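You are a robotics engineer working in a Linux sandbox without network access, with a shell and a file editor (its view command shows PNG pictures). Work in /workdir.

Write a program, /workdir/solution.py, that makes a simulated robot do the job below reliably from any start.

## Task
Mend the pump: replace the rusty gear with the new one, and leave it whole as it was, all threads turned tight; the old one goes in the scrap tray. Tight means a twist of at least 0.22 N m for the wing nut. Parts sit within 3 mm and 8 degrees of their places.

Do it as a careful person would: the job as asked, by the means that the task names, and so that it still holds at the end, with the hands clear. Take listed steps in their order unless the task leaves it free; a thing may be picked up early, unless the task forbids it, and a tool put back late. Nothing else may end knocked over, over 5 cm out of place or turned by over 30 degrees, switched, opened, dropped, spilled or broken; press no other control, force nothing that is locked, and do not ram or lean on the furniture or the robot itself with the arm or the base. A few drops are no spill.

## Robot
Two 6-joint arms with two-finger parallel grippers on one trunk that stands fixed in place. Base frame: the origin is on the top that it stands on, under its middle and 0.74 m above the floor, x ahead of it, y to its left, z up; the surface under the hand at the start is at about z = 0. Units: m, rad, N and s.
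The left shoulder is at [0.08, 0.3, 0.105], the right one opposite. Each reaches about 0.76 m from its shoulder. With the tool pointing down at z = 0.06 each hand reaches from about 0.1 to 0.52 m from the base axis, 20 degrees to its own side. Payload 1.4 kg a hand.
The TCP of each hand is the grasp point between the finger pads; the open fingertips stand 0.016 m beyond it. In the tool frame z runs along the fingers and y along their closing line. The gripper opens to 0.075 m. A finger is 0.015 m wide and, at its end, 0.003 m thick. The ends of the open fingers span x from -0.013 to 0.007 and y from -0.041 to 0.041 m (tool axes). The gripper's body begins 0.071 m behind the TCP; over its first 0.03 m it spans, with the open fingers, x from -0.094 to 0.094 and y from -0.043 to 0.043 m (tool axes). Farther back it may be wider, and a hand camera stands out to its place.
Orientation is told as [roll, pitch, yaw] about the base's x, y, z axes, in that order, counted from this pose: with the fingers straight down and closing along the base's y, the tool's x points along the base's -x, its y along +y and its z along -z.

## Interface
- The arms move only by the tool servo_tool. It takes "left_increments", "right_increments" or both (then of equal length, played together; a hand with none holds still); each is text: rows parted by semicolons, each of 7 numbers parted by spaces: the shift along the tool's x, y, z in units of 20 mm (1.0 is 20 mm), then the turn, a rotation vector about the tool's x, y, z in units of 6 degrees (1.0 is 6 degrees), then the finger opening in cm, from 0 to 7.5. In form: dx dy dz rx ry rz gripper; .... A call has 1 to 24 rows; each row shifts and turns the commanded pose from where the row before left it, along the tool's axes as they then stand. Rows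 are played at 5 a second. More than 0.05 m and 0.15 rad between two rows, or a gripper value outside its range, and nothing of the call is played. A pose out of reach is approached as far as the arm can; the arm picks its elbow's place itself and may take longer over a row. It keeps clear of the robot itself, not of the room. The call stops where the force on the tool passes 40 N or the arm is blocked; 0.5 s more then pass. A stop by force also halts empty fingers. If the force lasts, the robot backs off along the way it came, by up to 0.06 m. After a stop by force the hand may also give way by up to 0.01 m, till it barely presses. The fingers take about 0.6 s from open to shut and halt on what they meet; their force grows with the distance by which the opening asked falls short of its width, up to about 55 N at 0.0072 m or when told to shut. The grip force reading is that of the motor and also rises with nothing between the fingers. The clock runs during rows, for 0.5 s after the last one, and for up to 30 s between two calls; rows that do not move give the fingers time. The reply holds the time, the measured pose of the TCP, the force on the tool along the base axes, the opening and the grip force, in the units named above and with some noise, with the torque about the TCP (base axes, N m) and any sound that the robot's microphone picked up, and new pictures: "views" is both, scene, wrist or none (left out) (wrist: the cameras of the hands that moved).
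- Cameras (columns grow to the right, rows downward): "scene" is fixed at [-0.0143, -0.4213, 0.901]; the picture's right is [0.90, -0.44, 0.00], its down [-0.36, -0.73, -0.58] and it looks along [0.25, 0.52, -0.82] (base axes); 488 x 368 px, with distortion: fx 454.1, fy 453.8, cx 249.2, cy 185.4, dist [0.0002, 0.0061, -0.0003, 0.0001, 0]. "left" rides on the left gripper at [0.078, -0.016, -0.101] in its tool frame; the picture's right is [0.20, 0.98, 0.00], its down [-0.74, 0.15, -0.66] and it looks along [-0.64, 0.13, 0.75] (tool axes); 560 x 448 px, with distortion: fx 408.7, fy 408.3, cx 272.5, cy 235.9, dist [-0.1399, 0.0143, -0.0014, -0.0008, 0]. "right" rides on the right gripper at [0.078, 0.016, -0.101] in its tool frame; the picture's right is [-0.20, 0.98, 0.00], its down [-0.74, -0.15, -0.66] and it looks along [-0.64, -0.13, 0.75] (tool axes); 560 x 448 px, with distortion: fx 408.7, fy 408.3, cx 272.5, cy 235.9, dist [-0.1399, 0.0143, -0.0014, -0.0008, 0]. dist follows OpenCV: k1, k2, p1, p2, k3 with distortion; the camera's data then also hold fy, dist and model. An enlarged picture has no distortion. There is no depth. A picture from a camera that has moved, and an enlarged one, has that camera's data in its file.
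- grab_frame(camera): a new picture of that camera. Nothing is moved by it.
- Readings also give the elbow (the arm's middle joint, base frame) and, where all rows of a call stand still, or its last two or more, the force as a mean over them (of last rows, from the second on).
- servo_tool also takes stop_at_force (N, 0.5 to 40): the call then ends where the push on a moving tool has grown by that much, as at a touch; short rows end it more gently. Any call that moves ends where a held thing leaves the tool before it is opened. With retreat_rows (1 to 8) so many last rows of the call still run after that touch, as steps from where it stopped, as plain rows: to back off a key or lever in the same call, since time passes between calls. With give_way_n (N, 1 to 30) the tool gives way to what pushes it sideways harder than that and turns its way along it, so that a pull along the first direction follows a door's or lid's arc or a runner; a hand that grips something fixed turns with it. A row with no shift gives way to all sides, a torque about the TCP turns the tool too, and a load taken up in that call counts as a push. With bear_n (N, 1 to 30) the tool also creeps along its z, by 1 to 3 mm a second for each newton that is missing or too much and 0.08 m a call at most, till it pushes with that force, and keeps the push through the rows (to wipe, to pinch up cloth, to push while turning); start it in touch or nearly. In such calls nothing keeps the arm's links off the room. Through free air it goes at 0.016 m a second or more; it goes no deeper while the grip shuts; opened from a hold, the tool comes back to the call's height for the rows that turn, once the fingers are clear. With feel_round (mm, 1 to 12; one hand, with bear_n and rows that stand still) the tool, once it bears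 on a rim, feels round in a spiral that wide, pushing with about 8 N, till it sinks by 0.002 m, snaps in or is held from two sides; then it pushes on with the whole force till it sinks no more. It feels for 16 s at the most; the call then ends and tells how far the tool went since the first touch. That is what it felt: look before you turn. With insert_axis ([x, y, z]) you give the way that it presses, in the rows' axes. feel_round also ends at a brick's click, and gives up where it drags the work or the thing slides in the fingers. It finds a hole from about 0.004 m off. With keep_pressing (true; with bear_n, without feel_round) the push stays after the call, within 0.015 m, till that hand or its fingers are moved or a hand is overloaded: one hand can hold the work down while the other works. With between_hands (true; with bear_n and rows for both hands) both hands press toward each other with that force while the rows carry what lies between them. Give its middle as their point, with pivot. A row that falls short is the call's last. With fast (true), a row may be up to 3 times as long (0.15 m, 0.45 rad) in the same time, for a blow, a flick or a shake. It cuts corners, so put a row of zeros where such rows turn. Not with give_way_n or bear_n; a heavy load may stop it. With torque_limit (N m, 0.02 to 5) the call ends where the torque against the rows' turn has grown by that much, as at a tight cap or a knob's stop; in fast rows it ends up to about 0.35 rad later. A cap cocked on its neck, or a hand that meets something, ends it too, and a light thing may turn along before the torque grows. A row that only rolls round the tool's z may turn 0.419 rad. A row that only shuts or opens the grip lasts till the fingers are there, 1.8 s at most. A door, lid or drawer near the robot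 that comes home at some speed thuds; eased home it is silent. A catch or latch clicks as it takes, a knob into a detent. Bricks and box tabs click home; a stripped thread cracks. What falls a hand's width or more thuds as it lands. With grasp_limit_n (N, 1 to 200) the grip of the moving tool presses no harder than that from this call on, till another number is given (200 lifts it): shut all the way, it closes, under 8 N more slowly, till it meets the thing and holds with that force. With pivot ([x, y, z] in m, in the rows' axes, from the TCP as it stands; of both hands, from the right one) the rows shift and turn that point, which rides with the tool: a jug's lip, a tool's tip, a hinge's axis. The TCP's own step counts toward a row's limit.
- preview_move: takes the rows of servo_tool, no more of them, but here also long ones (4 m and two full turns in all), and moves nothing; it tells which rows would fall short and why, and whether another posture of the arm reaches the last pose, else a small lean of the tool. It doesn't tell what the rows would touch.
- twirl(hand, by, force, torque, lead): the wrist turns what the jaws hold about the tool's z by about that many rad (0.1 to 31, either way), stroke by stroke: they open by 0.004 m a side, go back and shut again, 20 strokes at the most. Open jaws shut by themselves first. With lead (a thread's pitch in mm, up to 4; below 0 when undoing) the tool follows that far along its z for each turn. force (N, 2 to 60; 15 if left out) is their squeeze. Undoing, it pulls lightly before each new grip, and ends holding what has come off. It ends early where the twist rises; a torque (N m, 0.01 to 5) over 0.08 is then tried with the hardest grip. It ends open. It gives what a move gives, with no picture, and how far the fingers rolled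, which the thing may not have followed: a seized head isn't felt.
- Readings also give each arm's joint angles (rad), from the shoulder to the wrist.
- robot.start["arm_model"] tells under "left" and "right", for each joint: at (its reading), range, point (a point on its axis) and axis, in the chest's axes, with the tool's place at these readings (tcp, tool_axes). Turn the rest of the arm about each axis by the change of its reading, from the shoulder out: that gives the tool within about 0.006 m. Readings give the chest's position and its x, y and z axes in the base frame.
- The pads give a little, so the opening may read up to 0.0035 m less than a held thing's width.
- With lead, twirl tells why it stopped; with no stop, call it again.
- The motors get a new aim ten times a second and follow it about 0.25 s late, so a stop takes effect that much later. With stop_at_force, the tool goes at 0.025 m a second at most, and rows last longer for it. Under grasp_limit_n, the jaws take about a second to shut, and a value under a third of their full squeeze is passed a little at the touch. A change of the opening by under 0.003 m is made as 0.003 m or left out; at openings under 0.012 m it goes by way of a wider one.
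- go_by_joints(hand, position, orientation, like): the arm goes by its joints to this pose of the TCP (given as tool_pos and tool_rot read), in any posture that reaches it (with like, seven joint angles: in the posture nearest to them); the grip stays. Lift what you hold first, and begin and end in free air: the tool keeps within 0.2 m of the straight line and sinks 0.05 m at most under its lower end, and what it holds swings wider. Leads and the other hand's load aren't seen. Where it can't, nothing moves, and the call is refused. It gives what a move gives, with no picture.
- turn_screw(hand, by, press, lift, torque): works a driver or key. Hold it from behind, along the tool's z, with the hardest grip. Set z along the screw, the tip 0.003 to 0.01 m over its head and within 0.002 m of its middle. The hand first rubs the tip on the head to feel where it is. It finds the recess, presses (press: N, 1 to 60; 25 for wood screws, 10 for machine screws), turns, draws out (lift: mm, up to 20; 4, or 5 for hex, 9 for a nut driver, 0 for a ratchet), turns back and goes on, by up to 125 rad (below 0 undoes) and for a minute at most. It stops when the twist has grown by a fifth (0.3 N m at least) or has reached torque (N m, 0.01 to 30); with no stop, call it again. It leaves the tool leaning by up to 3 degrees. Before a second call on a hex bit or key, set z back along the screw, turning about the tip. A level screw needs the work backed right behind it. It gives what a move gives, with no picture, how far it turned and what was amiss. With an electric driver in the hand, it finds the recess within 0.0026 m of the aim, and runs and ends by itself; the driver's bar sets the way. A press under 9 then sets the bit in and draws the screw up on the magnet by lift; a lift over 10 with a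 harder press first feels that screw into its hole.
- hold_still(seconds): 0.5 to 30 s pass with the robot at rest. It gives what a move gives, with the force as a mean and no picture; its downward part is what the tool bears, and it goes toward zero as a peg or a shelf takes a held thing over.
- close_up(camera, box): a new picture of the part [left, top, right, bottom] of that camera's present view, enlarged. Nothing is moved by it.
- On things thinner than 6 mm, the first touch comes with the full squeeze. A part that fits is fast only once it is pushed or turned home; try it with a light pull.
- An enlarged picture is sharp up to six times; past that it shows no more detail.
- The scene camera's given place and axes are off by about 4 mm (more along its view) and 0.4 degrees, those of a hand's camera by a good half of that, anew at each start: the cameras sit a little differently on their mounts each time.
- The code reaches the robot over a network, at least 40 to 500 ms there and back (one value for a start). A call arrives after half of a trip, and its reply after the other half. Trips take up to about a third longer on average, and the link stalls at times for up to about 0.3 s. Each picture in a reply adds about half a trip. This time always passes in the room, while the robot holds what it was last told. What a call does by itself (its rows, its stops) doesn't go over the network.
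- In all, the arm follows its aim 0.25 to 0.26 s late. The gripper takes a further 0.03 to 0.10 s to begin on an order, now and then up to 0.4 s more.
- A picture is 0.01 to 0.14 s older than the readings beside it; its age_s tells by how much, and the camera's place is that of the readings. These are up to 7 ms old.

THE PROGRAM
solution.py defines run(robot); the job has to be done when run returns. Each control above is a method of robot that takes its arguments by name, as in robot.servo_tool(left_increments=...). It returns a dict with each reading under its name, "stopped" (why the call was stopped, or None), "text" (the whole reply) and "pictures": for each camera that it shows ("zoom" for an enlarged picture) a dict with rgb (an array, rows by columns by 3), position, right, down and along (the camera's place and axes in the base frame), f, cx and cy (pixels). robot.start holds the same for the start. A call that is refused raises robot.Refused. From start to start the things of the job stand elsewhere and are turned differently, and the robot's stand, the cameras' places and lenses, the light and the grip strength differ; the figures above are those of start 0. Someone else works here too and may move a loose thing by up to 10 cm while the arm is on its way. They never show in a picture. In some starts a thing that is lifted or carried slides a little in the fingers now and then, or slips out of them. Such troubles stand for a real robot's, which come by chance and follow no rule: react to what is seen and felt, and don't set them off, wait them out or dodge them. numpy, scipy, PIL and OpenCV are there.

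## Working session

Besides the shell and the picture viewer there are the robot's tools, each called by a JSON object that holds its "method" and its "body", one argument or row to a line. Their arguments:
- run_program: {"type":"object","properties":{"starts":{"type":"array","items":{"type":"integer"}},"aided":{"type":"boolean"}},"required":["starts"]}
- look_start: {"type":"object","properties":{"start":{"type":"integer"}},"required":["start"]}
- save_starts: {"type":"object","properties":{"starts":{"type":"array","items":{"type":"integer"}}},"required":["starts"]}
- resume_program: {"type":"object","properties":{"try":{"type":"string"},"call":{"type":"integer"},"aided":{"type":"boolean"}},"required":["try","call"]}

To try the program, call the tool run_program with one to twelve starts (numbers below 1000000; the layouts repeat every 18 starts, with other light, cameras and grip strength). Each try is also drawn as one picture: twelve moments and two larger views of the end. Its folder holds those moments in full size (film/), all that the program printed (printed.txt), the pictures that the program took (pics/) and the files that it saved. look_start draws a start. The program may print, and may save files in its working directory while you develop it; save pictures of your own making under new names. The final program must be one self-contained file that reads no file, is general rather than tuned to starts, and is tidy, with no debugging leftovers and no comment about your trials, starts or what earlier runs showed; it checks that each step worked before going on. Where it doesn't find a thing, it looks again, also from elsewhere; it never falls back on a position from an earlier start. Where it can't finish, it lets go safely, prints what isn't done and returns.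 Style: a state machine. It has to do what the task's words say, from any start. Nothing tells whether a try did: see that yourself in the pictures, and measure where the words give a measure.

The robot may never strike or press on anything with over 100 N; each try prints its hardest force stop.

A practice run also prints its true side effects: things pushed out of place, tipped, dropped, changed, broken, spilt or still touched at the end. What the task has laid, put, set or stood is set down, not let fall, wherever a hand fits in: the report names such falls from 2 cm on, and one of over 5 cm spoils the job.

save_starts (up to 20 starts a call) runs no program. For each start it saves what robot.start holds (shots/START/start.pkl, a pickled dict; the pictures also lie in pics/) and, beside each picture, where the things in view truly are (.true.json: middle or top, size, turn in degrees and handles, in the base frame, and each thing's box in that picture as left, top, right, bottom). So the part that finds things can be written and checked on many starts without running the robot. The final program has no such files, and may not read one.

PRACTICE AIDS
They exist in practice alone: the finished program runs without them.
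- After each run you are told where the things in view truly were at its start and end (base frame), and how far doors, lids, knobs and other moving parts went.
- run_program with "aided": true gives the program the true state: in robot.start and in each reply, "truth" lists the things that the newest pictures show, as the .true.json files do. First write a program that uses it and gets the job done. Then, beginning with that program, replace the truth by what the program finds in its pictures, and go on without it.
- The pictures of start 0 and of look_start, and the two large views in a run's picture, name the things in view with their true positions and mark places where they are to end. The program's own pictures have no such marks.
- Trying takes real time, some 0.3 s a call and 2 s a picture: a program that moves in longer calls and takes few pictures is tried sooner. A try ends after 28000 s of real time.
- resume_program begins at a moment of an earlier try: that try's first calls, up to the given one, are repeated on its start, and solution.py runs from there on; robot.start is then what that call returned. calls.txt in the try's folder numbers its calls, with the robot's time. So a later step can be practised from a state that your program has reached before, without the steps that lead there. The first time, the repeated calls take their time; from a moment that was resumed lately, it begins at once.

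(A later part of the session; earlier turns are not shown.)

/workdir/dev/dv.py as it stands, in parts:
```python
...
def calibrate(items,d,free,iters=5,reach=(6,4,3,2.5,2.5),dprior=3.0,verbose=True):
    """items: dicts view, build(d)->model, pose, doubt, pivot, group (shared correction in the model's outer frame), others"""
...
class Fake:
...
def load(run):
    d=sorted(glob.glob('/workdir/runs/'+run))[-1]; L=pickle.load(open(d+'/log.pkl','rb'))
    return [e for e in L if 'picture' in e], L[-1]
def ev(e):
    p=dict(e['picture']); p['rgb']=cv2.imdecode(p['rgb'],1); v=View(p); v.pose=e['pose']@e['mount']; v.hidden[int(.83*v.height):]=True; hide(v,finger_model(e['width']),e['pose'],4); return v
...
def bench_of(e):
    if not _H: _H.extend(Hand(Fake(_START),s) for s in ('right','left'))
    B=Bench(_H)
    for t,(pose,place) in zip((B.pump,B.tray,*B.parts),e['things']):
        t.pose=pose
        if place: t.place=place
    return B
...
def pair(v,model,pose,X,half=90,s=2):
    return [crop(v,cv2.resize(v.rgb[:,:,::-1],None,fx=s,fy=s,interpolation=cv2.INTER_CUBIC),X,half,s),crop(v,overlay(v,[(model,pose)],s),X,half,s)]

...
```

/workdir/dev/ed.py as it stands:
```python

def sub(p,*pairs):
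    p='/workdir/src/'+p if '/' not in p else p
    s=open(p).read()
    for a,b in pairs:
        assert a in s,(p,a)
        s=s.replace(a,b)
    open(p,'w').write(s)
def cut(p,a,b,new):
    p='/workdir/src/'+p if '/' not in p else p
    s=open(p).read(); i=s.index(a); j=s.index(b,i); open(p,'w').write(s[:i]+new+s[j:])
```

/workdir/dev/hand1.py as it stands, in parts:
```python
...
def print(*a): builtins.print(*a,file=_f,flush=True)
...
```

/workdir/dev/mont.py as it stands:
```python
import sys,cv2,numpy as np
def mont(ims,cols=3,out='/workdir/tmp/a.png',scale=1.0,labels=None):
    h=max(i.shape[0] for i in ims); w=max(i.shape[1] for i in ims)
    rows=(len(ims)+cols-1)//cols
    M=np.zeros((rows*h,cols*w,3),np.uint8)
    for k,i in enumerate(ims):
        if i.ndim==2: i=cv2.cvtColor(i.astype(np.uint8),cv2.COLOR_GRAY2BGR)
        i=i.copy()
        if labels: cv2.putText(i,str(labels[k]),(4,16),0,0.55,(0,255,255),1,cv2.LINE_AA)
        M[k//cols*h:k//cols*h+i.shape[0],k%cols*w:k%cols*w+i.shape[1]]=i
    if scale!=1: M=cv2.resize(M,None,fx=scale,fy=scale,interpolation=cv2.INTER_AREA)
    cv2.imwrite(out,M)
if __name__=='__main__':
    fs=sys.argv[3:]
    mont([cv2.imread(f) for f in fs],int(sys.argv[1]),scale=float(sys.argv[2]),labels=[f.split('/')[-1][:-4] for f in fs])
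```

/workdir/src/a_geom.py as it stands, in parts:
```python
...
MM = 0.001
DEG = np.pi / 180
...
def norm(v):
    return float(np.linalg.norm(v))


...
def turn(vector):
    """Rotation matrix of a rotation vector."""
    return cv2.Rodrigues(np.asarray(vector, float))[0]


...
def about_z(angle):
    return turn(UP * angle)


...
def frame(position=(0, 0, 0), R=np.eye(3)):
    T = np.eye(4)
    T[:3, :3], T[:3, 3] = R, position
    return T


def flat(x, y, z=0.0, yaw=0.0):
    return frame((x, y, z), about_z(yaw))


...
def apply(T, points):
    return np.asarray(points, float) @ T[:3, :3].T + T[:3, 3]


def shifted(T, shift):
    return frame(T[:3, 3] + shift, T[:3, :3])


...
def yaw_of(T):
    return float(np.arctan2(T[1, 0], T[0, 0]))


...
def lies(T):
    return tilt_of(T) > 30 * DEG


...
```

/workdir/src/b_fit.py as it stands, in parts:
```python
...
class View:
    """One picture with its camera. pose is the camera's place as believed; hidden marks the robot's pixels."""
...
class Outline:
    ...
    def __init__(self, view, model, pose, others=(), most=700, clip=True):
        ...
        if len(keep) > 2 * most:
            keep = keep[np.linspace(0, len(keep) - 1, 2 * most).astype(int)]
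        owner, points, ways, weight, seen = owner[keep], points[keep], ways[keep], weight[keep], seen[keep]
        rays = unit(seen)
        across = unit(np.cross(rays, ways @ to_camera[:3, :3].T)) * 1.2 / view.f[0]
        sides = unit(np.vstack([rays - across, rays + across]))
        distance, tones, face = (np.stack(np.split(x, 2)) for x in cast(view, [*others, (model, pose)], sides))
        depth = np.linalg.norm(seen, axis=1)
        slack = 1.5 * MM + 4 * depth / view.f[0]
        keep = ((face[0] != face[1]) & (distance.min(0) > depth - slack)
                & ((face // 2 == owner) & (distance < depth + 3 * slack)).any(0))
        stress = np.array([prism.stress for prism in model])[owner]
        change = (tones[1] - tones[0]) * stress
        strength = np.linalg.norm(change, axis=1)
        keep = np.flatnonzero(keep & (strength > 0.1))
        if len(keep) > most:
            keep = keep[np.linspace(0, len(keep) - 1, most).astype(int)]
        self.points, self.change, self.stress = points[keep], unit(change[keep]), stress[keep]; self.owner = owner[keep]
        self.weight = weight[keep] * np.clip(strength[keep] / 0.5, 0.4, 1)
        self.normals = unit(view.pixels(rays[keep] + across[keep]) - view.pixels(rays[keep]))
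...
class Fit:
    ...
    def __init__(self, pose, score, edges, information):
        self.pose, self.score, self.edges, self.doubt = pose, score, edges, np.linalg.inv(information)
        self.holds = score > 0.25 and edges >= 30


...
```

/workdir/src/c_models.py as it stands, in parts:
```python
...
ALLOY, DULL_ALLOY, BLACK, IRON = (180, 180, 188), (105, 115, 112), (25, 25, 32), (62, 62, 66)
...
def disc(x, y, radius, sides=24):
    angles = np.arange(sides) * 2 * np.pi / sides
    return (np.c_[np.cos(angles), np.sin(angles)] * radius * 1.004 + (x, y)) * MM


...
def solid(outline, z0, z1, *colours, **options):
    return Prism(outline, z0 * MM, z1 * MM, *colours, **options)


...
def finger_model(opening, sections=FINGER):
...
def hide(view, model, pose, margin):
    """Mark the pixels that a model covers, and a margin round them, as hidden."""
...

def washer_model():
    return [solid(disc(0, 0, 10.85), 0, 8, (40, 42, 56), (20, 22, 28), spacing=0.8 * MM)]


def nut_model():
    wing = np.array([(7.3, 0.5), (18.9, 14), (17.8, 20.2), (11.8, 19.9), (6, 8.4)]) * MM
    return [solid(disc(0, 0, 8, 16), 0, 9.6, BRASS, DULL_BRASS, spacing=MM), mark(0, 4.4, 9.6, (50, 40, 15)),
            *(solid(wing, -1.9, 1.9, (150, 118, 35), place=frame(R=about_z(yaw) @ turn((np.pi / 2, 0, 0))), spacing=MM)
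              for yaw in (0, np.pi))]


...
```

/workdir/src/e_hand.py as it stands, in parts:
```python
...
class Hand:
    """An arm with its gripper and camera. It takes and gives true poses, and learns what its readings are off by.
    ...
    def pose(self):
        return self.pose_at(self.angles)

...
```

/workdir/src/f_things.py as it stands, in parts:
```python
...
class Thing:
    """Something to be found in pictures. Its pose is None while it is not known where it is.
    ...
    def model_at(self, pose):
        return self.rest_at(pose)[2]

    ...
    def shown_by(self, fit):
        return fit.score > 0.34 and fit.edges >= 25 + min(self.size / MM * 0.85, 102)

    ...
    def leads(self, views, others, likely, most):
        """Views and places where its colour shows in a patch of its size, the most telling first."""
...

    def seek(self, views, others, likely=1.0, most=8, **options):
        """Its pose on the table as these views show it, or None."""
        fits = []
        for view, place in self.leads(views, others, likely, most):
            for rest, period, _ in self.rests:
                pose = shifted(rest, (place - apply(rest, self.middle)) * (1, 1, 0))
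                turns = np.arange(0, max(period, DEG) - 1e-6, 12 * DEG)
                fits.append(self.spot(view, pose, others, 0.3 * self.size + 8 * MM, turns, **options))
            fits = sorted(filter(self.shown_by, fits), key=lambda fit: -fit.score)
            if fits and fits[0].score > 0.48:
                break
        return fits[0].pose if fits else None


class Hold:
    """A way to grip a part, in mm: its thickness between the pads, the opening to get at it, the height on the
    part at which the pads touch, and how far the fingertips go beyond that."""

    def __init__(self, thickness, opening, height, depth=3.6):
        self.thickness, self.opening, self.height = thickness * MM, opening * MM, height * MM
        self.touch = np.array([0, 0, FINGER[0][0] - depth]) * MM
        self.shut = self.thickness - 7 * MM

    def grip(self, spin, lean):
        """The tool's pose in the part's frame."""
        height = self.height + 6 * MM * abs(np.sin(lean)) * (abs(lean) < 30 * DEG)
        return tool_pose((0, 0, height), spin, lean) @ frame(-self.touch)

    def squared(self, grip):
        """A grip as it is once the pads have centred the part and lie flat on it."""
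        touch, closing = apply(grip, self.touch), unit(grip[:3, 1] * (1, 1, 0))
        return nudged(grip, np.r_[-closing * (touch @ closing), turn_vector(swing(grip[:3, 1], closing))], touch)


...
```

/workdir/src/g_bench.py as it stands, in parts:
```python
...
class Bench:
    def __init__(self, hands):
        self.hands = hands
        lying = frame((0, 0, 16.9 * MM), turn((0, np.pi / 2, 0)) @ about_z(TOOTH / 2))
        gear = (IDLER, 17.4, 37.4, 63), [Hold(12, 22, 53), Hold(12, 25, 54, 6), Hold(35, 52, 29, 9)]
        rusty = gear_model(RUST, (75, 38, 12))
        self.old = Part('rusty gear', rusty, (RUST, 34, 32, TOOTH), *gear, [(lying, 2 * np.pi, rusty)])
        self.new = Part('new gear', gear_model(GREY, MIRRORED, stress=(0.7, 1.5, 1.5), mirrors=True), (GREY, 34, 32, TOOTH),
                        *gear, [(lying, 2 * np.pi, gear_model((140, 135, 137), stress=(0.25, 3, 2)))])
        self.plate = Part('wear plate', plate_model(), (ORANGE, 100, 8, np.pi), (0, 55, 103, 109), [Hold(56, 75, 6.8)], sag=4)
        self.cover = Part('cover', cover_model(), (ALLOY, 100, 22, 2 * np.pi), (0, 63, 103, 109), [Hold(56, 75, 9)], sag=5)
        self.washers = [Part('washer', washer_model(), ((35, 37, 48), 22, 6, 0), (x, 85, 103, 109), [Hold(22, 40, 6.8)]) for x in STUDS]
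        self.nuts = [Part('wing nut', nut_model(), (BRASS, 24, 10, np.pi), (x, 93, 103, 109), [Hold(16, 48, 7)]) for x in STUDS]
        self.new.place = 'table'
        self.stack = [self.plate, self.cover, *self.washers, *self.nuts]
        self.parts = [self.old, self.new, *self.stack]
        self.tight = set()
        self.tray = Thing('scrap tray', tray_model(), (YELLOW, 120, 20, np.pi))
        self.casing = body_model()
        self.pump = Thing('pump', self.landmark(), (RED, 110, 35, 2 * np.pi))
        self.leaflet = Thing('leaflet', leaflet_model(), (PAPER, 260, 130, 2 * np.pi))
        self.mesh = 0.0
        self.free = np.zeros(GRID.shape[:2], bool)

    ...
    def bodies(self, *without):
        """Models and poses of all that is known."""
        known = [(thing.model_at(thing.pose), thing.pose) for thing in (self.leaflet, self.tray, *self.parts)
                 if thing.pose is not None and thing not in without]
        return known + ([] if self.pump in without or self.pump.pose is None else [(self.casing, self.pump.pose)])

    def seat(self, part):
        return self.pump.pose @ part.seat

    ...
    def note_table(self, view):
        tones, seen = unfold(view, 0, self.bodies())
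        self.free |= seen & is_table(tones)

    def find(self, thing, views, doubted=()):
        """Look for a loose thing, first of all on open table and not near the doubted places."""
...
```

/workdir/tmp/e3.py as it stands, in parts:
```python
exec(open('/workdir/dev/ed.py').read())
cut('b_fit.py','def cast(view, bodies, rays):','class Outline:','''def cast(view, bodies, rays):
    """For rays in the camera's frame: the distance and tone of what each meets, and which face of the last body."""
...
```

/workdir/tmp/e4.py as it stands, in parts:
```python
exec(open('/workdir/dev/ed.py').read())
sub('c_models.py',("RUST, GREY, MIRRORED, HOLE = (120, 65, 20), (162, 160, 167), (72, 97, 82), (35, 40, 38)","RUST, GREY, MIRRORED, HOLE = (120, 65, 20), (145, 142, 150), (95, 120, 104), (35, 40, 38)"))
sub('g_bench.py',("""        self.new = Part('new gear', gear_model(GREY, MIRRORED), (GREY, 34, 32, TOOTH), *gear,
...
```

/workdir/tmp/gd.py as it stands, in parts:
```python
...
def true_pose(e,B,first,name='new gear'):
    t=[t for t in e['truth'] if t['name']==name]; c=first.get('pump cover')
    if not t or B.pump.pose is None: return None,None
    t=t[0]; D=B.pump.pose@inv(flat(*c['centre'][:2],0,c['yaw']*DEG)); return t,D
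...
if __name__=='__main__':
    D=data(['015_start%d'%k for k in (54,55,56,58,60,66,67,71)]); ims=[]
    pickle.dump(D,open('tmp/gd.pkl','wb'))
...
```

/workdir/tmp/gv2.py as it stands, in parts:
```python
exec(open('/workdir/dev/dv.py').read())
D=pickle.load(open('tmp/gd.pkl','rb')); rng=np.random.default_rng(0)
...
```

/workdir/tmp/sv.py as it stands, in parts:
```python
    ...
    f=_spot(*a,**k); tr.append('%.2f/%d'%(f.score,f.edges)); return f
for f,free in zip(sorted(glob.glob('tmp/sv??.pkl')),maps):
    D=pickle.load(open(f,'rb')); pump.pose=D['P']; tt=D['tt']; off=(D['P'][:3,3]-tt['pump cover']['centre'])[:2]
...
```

```bash
cd /workdir && cat > tmp/sv2.py <<'EOF'
exec(open('/workdir/dev/dv.py').read())
def mk(p,pose,mount,w):
    v=View(p); v.pose=pose@mount; v.hidden[int(.83*v.height):]=True; hide(v,finger_model(w),pose,4); return v
_spot=Thing.spot; tr=[]
def spot(s,*a,**k):
    f=_spot(s,*a,**k); tr.append(f); return f
Thing.spot=spot
def cases():
    for f in sorted(glob.glob('tmp/sv??.pkl')):
        D=pickle.load(open(f,'rb')); yield f[6:8],D['P'],D['tt'],[mk(*x) for x in D['views']]
    for k in (54,55,56,58,60,66,67,71):
        L,last=load('015_start%d'%k); S=[e for e in L if e['state']=='survey']
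        yield k,S[-1]['things'][0][0],last['first'],[ev(e) for e in S]
H=[Hand(Fake(_START),s) for s in ('right','left')]
for i,(k,P,tt,views) in enumerate(cases()):
    if i%2!=int(sys.argv[1]): continue
    B=Bench(H); B.pump.pose=P
    for v in views: B.note_table(v)
    for p in (B.old,*B.stack): p.pose=B.seat(p)
    off=(P[:3,3]-tt['pump cover']['centre'])[:2]; B.find(B.tray,views); tr.clear(); t=time.time(); th=B.new
    true=np.array(tt['new gear']['centre'])[:2]+off
    def er(T): return norm(apply(T,th.middle)[:2]-true)*1e3
    ok=B.find(th,views); out='%s %s %.1fs '%(k,'%.0f%s'%(er(th.pose),'L'*lies(th.pose)) if ok else 'NONE',time.time()-t)
    out+=' '.join('%.2f/%d:%.0f%s'%(f.score,f.edges,er(f.pose),'L'*lies(f.pose)) for f in tr if f.score>.25)
    tr.clear(); ok=B.find(th,views,[np.r_[true,0]]); out+=' || '+('FALSE ' if ok else '')+' '.join('%.2f/%d:%.0f%s'%(f.score,f.edges,er(f.pose),'L'*lies(f.pose)) for f in tr if f.score>.28)
    print(out,flush=True)
EOF
(python3 tmp/sv2.py 0 > tmp/o1.txt 2>&1 & python3 tmp/sv2.py 1 > tmp/o2.txt 2>&1; wait); cat tmp/o1.txt tmp/o2.txt
```

```text
36 2 6.4s 0.44/179:2 0.43/198:0 || FALSE 0.44/179:2
39 1 6.5s 0.29/169:3 0.39/202:0 0.40/201:0 0.46/213:1 0.35/188:2 0.28/78:437L 0.28/94:572L || 0.28/78:437L 0.28/168:1 0.33/76:260L
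42 1 6.4s 0.38/190:2 0.40/208:1 0.46/141:1 0.26/82:21L || 
45 2 6.2s 0.44/70:2 0.36/197:1 0.45/159:2 0.41/199:1 0.27/100:341L || 0.28/87:539L
49 2 6.2s 0.38/195:1 0.37/193:3 0.29/162:16L 0.31/195:1 0.27/171:24L 0.35/111:1 0.25/111:25L 0.39/178:3 0.26/160:16L 0.29/71:425L 0.46/190:2 0.48/97:2 0.28/69:16L || FALSE 0.29/71:425L 0.36/56:401L 0.31/195:1 0.32/122:158L
51 1 6.1s 0.35/192:2 0.40/34:451L 0.42/123:1 0.30/49:448L 0.35/50:177L 0.40/211:0 0.27/75:441L || 0.40/34:451L 0.30/49:448L 0.35/50:177L 0.28/106:450L
54 27 6.2s 0.42/176:27 0.41/191:14 0.33/74:569L || FALSE 0.42/176:27 0.41/190:14 0.33/74:569L
56 13L 6.6s 0.29/124:3L 0.35/177:3L 0.46/187:13L 0.35/93:2L 0.43/167:4L 0.35/195:44L 0.39/87:1L || FALSE 0.46/187:13L 0.35/195:44L 0.35/93:2L 0.43/168:3L 0.35/177:3L 0.29/126:2L
60 2 6.1s 0.40/194:1 0.42/207:2 0.27/106:69L 0.30/95:169L 0.36/202:0 0.27/94:16L 0.37/189:1 0.28/110:74L || 0.30/95:169L 0.33/40:65L
67 3 5.8s 0.35/126:9 0.27/119:33L 0.41/196:1 0.29/115:207L 0.31/181:26 0.26/169:51L 0.39/194:3 0.27/163:15L 0.41/185:3 0.41/197:1 0.29/139:28L 0.27/60:406L || FALSE 0.29/115:207L 0.31/181:26 0.34/126:9 0.40/59:490L 0.32/63:393L
38 2L 3.0s 0.48/180:2L 0.51/188:2L || FALSE 0.51/114:5L
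41 1 6.4s 0.36/182:2 0.26/168:13L 0.43/182:1 0.43/186:1 0.26/139:5L 0.41/198:1 0.40/102:3 0.35/79:26L 0.31/108:384L 0.35/121:379L || FALSE 0.31/108:384L 0.35/121:379L 0.47/85:377L 0.31/85:439L
44 1 6.1s 0.41/202:1 0.30/164:4 0.42/200:1 0.44/183:1 0.26/152:18L 0.38/190:2 0.42/118:1 0.29/101:567L || 0.29/101:567L
48 3 6.3s 0.39/212:4 0.37/188:5 0.40/203:3 0.31/146:5 0.35/178:2 0.38/152:0 0.30/100:14L 0.37/190:2 0.34/57:542L || FALSE 0.34/57:542L 0.38/152:0 0.30/100:14L
50 1 5.2s 0.35/222:1 0.30/215:1 0.46/184:1 0.52/198:1 || FALSE 0.28/109:210L 0.30/92:126L 0.40/109:1 0.31/49:371L
53 0 6.2s 0.30/177:1 0.39/197:1 0.40/187:0 0.26/166:18L 0.30/198:1 0.25/169:13L 0.41/208:0 0.38/194:2 0.39/179:1 0.26/77:10L || FALSE 0.32/99:202L 0.34/97:433L 0.37/44:385L
55 1 4.6s 0.44/201:0 0.44/200:1 0.41/210:1 0.35/199:22 0.49/196:1 || FALSE 0.35/199:22 0.31/59:254L 0.32/79:325L 0.35/86:244L 0.41/210:1 0.30/72:93L
58 10 6.4s 0.40/213:2 0.41/204:2 0.28/118:39 0.36/193:2 0.41/197:8 0.42/199:10 0.30/74:265L || FALSE 0.28/118:39 0.41/198:8 0.30/74:265L 0.42/199:10 0.29/101:200L
66 2 5.7s 0.45/215:16 0.32/89:51L 0.30/125:45 0.43/187:22 0.26/165:12L 0.40/179:2 0.41/188:2 0.33/92:85L 0.47/101:2 || FALSE 0.32/89:51L 0.30/125:45 0.43/188:22 0.45/215:16 0.33/92:85L
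71 1 6.1s 0.41/197:1 0.44/184:1 0.26/163:19L 0.27/191:46 0.27/172:72L 0.43/207:1 0.26/164:19L 0.39/186:1 0.26/103:14L 0.43/199:1 || FALSE 0.38/194:18 0.36/193:22
```

```bash
cd /workdir && cat > tmp/e5.py <<'EOF'
exec(open('/workdir/dev/ed.py').read())
cut('f_things.py','    def seek(self','class Hold:','''    def seek(self, views, others, likely=1.0, most=8, **options):
        """Its pose on the table as these views show it, or None. The place that most edges speak for wins."""
        fits, best = [], None
        for view, place in self.leads(views, others, likely, most):
            for rest, period, _ in self.rests:
                pose = shifted(rest, (place - apply(rest, self.middle)) * (1, 1, 0))
                turns = np.arange(0, max(period, DEG) - 1e-6, 12 * DEG)
                fits.append(self.spot(view, pose, others, 0.3 * self.size + 8 * MM, turns, **options))
            fits = list(filter(self.shown_by, fits))
            best = max(fits, key=lambda fit: fit.evidence + self.backing(fit, fits), default=None)
            if best and best.score > 0.42 and self.backing(best, fits) > 60:
                break
        return best and best.pose

    def backing(self, fit, fits):
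        """The evidence of all those fits that agree with this one."""
        return sum(other.evidence for other in fits
                   if norm((other.pose - fit.pose)[:3, 3]) < 12 * MM and norm((other.pose - fit.pose)[:3, 2]) < 0.3)


''')
sub('b_fit.py',("        self.holds = score > 0.25 and edges >= 30","        self.evidence = (score - 0.25) * edges\n        self.holds = self.evidence > 0 and edges >= 30"))
sub('f_things.py',("return fit.score > 0.34 and fit.edges >= 25 + min(self.size / MM * 0.85, 102)","return fit.score > 0.34 and fit.evidence > 14 and fit.edges >= 25 + min(self.size / MM * 0.85, 102)"))
EOF
python3 tmp/e5.py; (python3 tmp/sv2.py 0 > tmp/o1.txt 2>&1 & python3 tmp/sv2.py 1 > tmp/o2.txt 2>&1; wait); cat tmp/o1.txt tmp/o2.txt | sed 's/s .*||/ ||/' | cut -c1-100
cat > tmp/v2.py <<'EOF'
exec(open('/workdir/dev/dv.py').read())
ims=[]
for k in (58,66,71,60):
  L,last=load('015_start%d'%k); n=0; seen=set()
  for e in L:
    if e['part'] in(4,) and e['fits'] and (e['state'],e['things'][6][1]) in(('lift','hand'),('insert','hand'),('take','table'),('release','pump')) and e['state'] not in seen:
        seen.add(e['state']); v=ev(e); B=bench_of(e); p=e['fits'][-1][1]; w=B.parts[4]
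        ims+=pair(v,w.model_at(p),p,apply(p,w.middle),60,2)
mont(ims[:32],8)
EOF
python3 tmp/v2.py
```

```text
36 0 4.7 || FALSE 0.44/179:2
39 1 7.6 || 0.28/78:437L 0.28/168:1 0.33/76:260L
42 1 12.5 || 
45 2 10.2 || 0.28/87:539L
49 2 9.2 || 0.29/71:425L 0.36/56:401L 0.31/195:1 0.32/122:158L
51 0 13.8 || 0.35/50:177L 0.28/106:450L
54 14 13.9 || FALSE 0.42/176:27 0.41/190:14 0.33/74:569L
56 3L 7.3 || FALSE 0.42/186:13L 0.33/197:49L 0.42/112:2L 0.35/191:4L 0.43/93:8L 0.44/188:3L
60 2 13.4 || 0.30/95:169L 0.33/40:65L
67 1 14.2 || 0.29/115:207L 0.31/181:26 0.34/126:9 0.40/59:490L 0.32/63:393L
38 2L 4.6 || FALSE 0.51/114:5L 0.49/199:1L
41 1 6.0 || FALSE 0.31/108:384L 0.35/121:379L 0.47/85:377L 0.31/85:439L
44 1 8.0 || 0.29/101:567L
48 4 10.6 || FALSE 0.34/57:542L 0.38/152:0 0.30/100:14L
50 1 6.1 || FALSE 0.28/109:210L 0.30/92:126L 0.40/109:1 0.31/49:371L
53 0 10.6 || 0.32/99:202L 0.34/97:433L 0.37/44:385L
55 0 6.0 || FALSE 0.35/199:22 0.31/59:254L 0.32/79:325L 0.35/86:244L 0.41/210:1 0.30/72:93L
58 10 15.2 || FALSE 0.28/118:39 0.41/198:8 0.30/74:265L 0.42/199:10
66 16 7.4 || FALSE 0.32/89:51L 0.30/125:45 0.43/188:22 0.45/215:16
71 1 7.0 || FALSE 0.38/194:18 0.36/193:22
```

View /workdir/tmp/a.png

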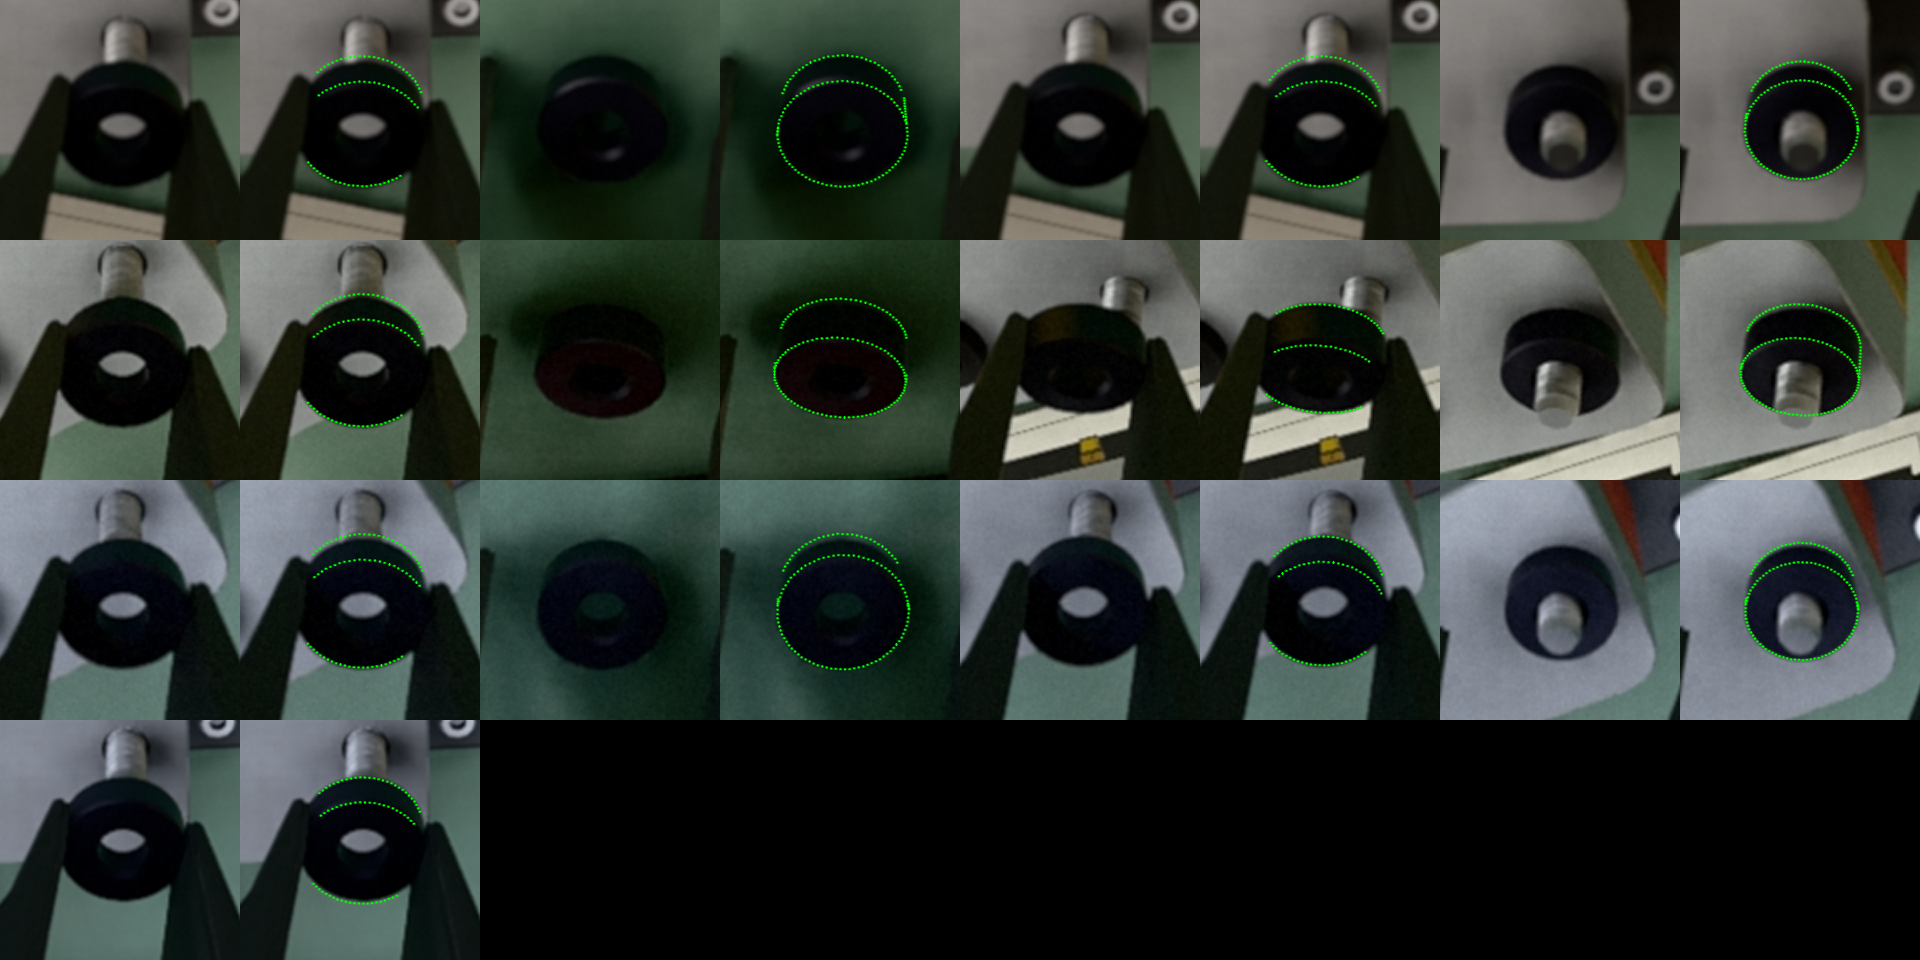

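```bash
cd /workdir && cat > tmp/cw.py <<'EOF'
exec(open('/workdir/dev/dv.py').read())
def build(d):
    outer,inner=disc(0,0,d['ro'],24),disc(0,0,d['ri'],24)
    return [solid(np.vstack([outer[np.arange(k,k+3)%24],inner[[(k+2)%24,k]]]),4-d['h'],4+d['h'],BLACK,spacing=.8*MM) for k in range(0,24,2)]
items=[]
for k in (54,55,58,60,66,67,71):
  L,last=load('015_start%d'%k)
  for e in L:
    if e['part'] in(4,5) and e['fits'] and e['state'] in('lift','set_down','insert'):
        v=ev(e); B=bench_of(e); p=e['things'][2+e['part']][0]; w=B.parts[e['part']]
        t=[t for t in e['truth'] if t['name']=='thick washer']; t=min(t,key=lambda t:norm(t['centre']-p[:3,3]))
        if t['tilt']>1: print(k,e['state'],'true tilt',t['tilt']); continue
        p=frame(e['fits'][-1][1][:3,3],about_z(yaw_of(p)))
        items.append(dict(view=v,build=build,pose=p,doubt=[1.5*MM]*3+[.7*DEG,.7*DEG,.01*DEG],pivot=(0,0,.004),others=B.bodies(w)))
print(len(items))
d=calibrate(items[::2],dict(ro=10.85,ri=5.3,h=3.4),['ro','ri','h'])
ims=[]
for it in items[::2][:16]: ims+=pair(it['view'],build(d),it['pose'],apply(it['pose'],(0,0,.004)),60,2)
mont(ims,8)
EOF
python3 tmp/cw.py
```

```text
58 insert true tilt 5
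58 insert true tilt 4
58 insert true tilt 5
66 lift true tilt 4
66 insert true tilt 3
66 insert true tilt 4
71 insert true tilt 6
71 insert true tilt 6
71 insert true tilt 2
71 insert true tilt 3
38
0 [0.7109 1.0053]
1 [0.7886 0.3341]
2 [0.788  0.2792]
3 [0.7879 0.2683]
4 [0.788  0.2692]
{'ro': '11.05+-0.09', 'ri': '4.72+-0.09', 'h': '3.03+-0.13'}
```

View /workdir/tmp/a.png

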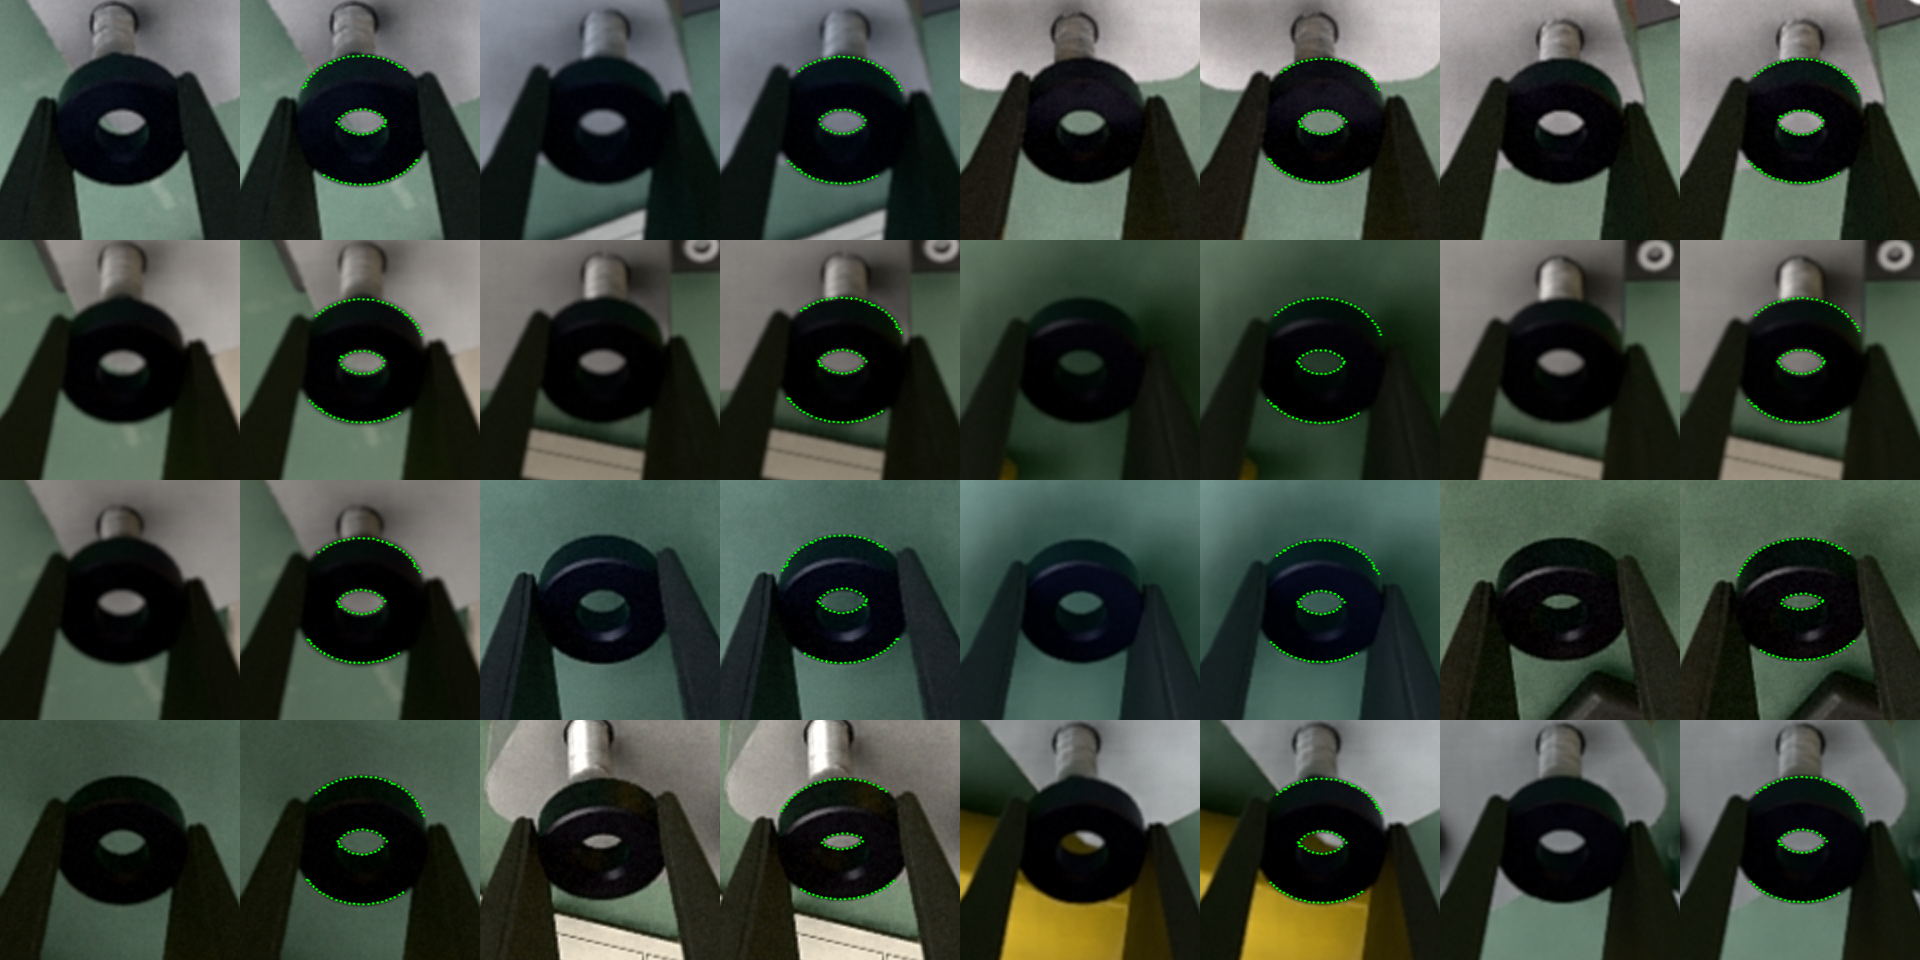

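```bash
cd /workdir && cat > tmp/e6.py <<'EOF'
exec(open('/workdir/dev/ed.py').read())
cut('c_models.py','def washer_model():','def nut_model','''def washer_model():
    outer, inner = disc(0, 0, 11.05), disc(0, 0, 4.7)
    sector = np.vstack([outer[:3], inner[[2, 0]]])
    return [solid(sector, 1, 7, BLACK, place=flat(0, 0, 0, k * 30 * DEG), spacing=0.8 * MM) for k in range(12)]


''')
EOF
python3 tmp/e6.py; cat > tmp/cn.py <<'EOF'
exec(open('/workdir/dev/dv.py').read())
items=[]; ims=[]
for k in (58,60,66,71):
  L,last=load('015_start%d'%k); seen=set()
  for e in L:
    if e['part'] in(6,) and e['fits'] and e['state'] in('lift','set_down','insert','take') and e['state'] not in seen:
        seen.add(e['state']); v=ev(e); B=bench_of(e); p=e['fits'][-1][1]; w=B.parts[e['part']]
        ims+=pair(v,w.model_at(p),p,apply(p,w.middle),80,1.5)
mont(ims,8)
EOF
python3 tmp/cn.py
```

```text
(no output)
```

View /workdir/tmp/a.png

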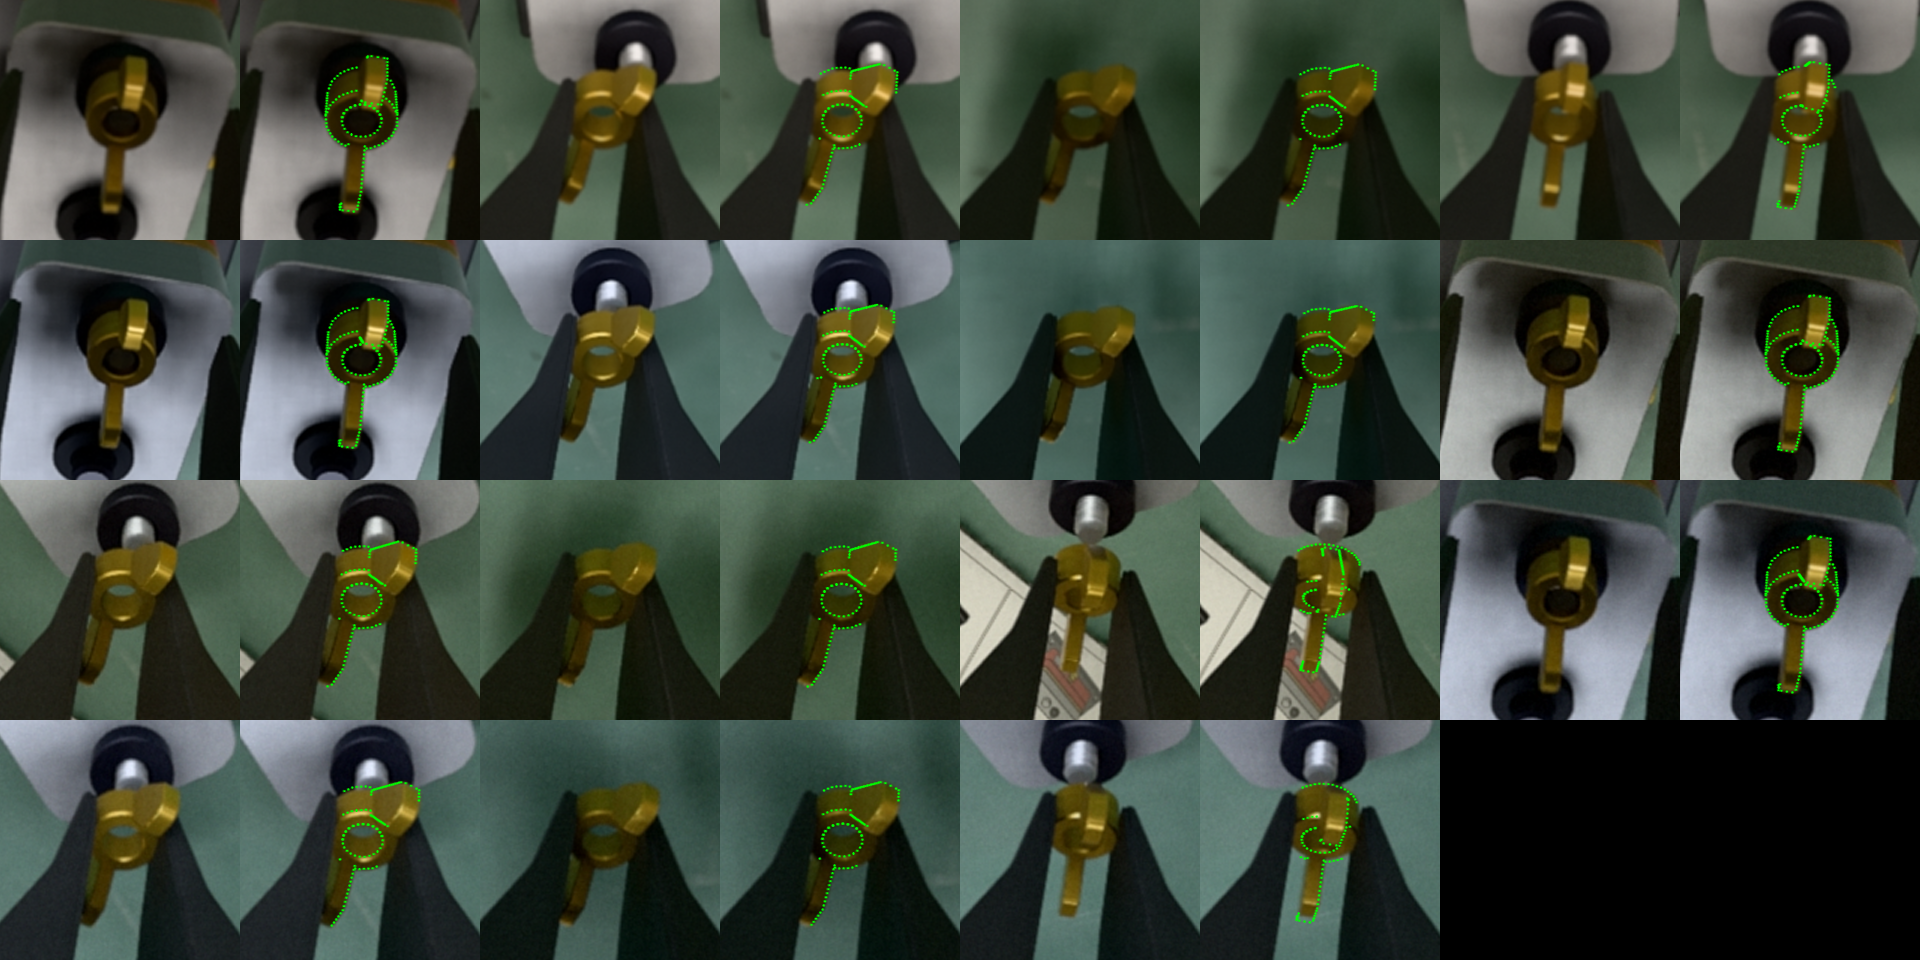

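```bash
cd /workdir && cat > tmp/e7.py <<'EOF'
exec(open('/workdir/dev/ed.py').read())
cut('b_fit.py','        slack = 1.5 * MM + 4','        stress = np.array','''        own, in_front = face // 2 == owner, distance < depth - 1.5 * MM - 4 * depth / view.f[0]
        keep = (face[0] != face[1]) & own.any(0) & (own | ~in_front).all(0)
''')
EOF
python3 tmp/e7.py; cat > tmp/cn2.py <<'EOF'
exec(open('/workdir/dev/dv.py').read())
def build(d):
    outer,inner=disc(0,0,d['ro'],24),disc(0,0,d['ri'],24); o=dict(spacing=MM,stress=(.6,1.2,1.2))
    wing=np.array([(7,d['z0']),(d['x1'],d['z1']),(d['x2'],d['z2']),(d['x3'],d['z3']),(d['x4'],8.4)])*MM
    return [*(solid(np.vstack([outer[:3],inner[[2,0]]]),d['lo'],d['hi'],(150,118,35),place=flat(0,0,0,k*30*DEG),**o) for k in range(12)),
      *(solid(wing,-d['t'],d['t'],(150,118,35),place=frame(R=about_z(yaw)@turn((np.pi/2,0,0))),**o) for yaw in (0,np.pi))]
items=[]
for k in (54,55,58,60,66,67,71):
  L,last=load('015_start%d'%k)
  for e in L:
    if e['part'] in(6,7) and e['fits'] and e['state'] in('lift','set_down','insert','take','release','approach'):
        v=ev(e); B=bench_of(e); p=e['fits'][-1][1]; w=B.parts[e['part']]
        t=[t for t in e['truth'] if t['name']=='wing nut']; t=min(t,key=lambda t:norm(t['centre']-p[:3,3]))
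        if t['tilt']>1: continue
        p=frame(p[:3,3],about_z(yaw_of(p))); 
        if w.place=='pump': p[2,3]=t['centre'][2]-.0103
        if w.place=='table': p[2,3]=0
        items.append(dict(view=v,build=build,pose=p,doubt=[1.5*MM,1.5*MM,(2 if w.place=='hand' else 1)*MM,.7*DEG,.7*DEG,5*DEG],pivot=(0,0,.007),others=B.bodies(w),st=e['state'][:4]+w.place[0]))
print(len(items)); items=items[::4]
d=dict(ro=8,ri=4.2,lo=.5,hi=9.4,z0=.5,x1=18.9,z1=14,x2=17.8,z2=20.2,x3=11.8,z3=19.9,x4=6,t=1.9)
d=calibrate(items,d,list(d),dprior=1.)
ims=[]
for it in items[:20]: ims+=pair(it['view'],build(d),it['pose'],apply(it['pose'],(0,0,.01)),80,1.5)
mont(ims,8)
EOF
python3 tmp/cn2.py
```

```text
126
0 [0.6281 0.8806]
1 [0.6523 0.601 ]
2 [0.6548 0.4912]
3 [0.6535 0.4352]
4 [0.6529 0.4293]
{'ro': '7.96+-0.04', 'ri': '3.79+-0.07', 'lo': '0.53+-0.33', 'hi': '9.14+-0.30', 'z0': '-1.34+-0.39', 'x1': '18.61+-0.23', 'z1': '12.75+-0.46', 'x2': '18.37+-0.26', 'z2': '18.90+-0.39', 'x3': '11.75+-0.33', 'z3': '20.06+-0.42', 'x4': '6.69+-0.57', 't': '1.73+-0.03'}
```

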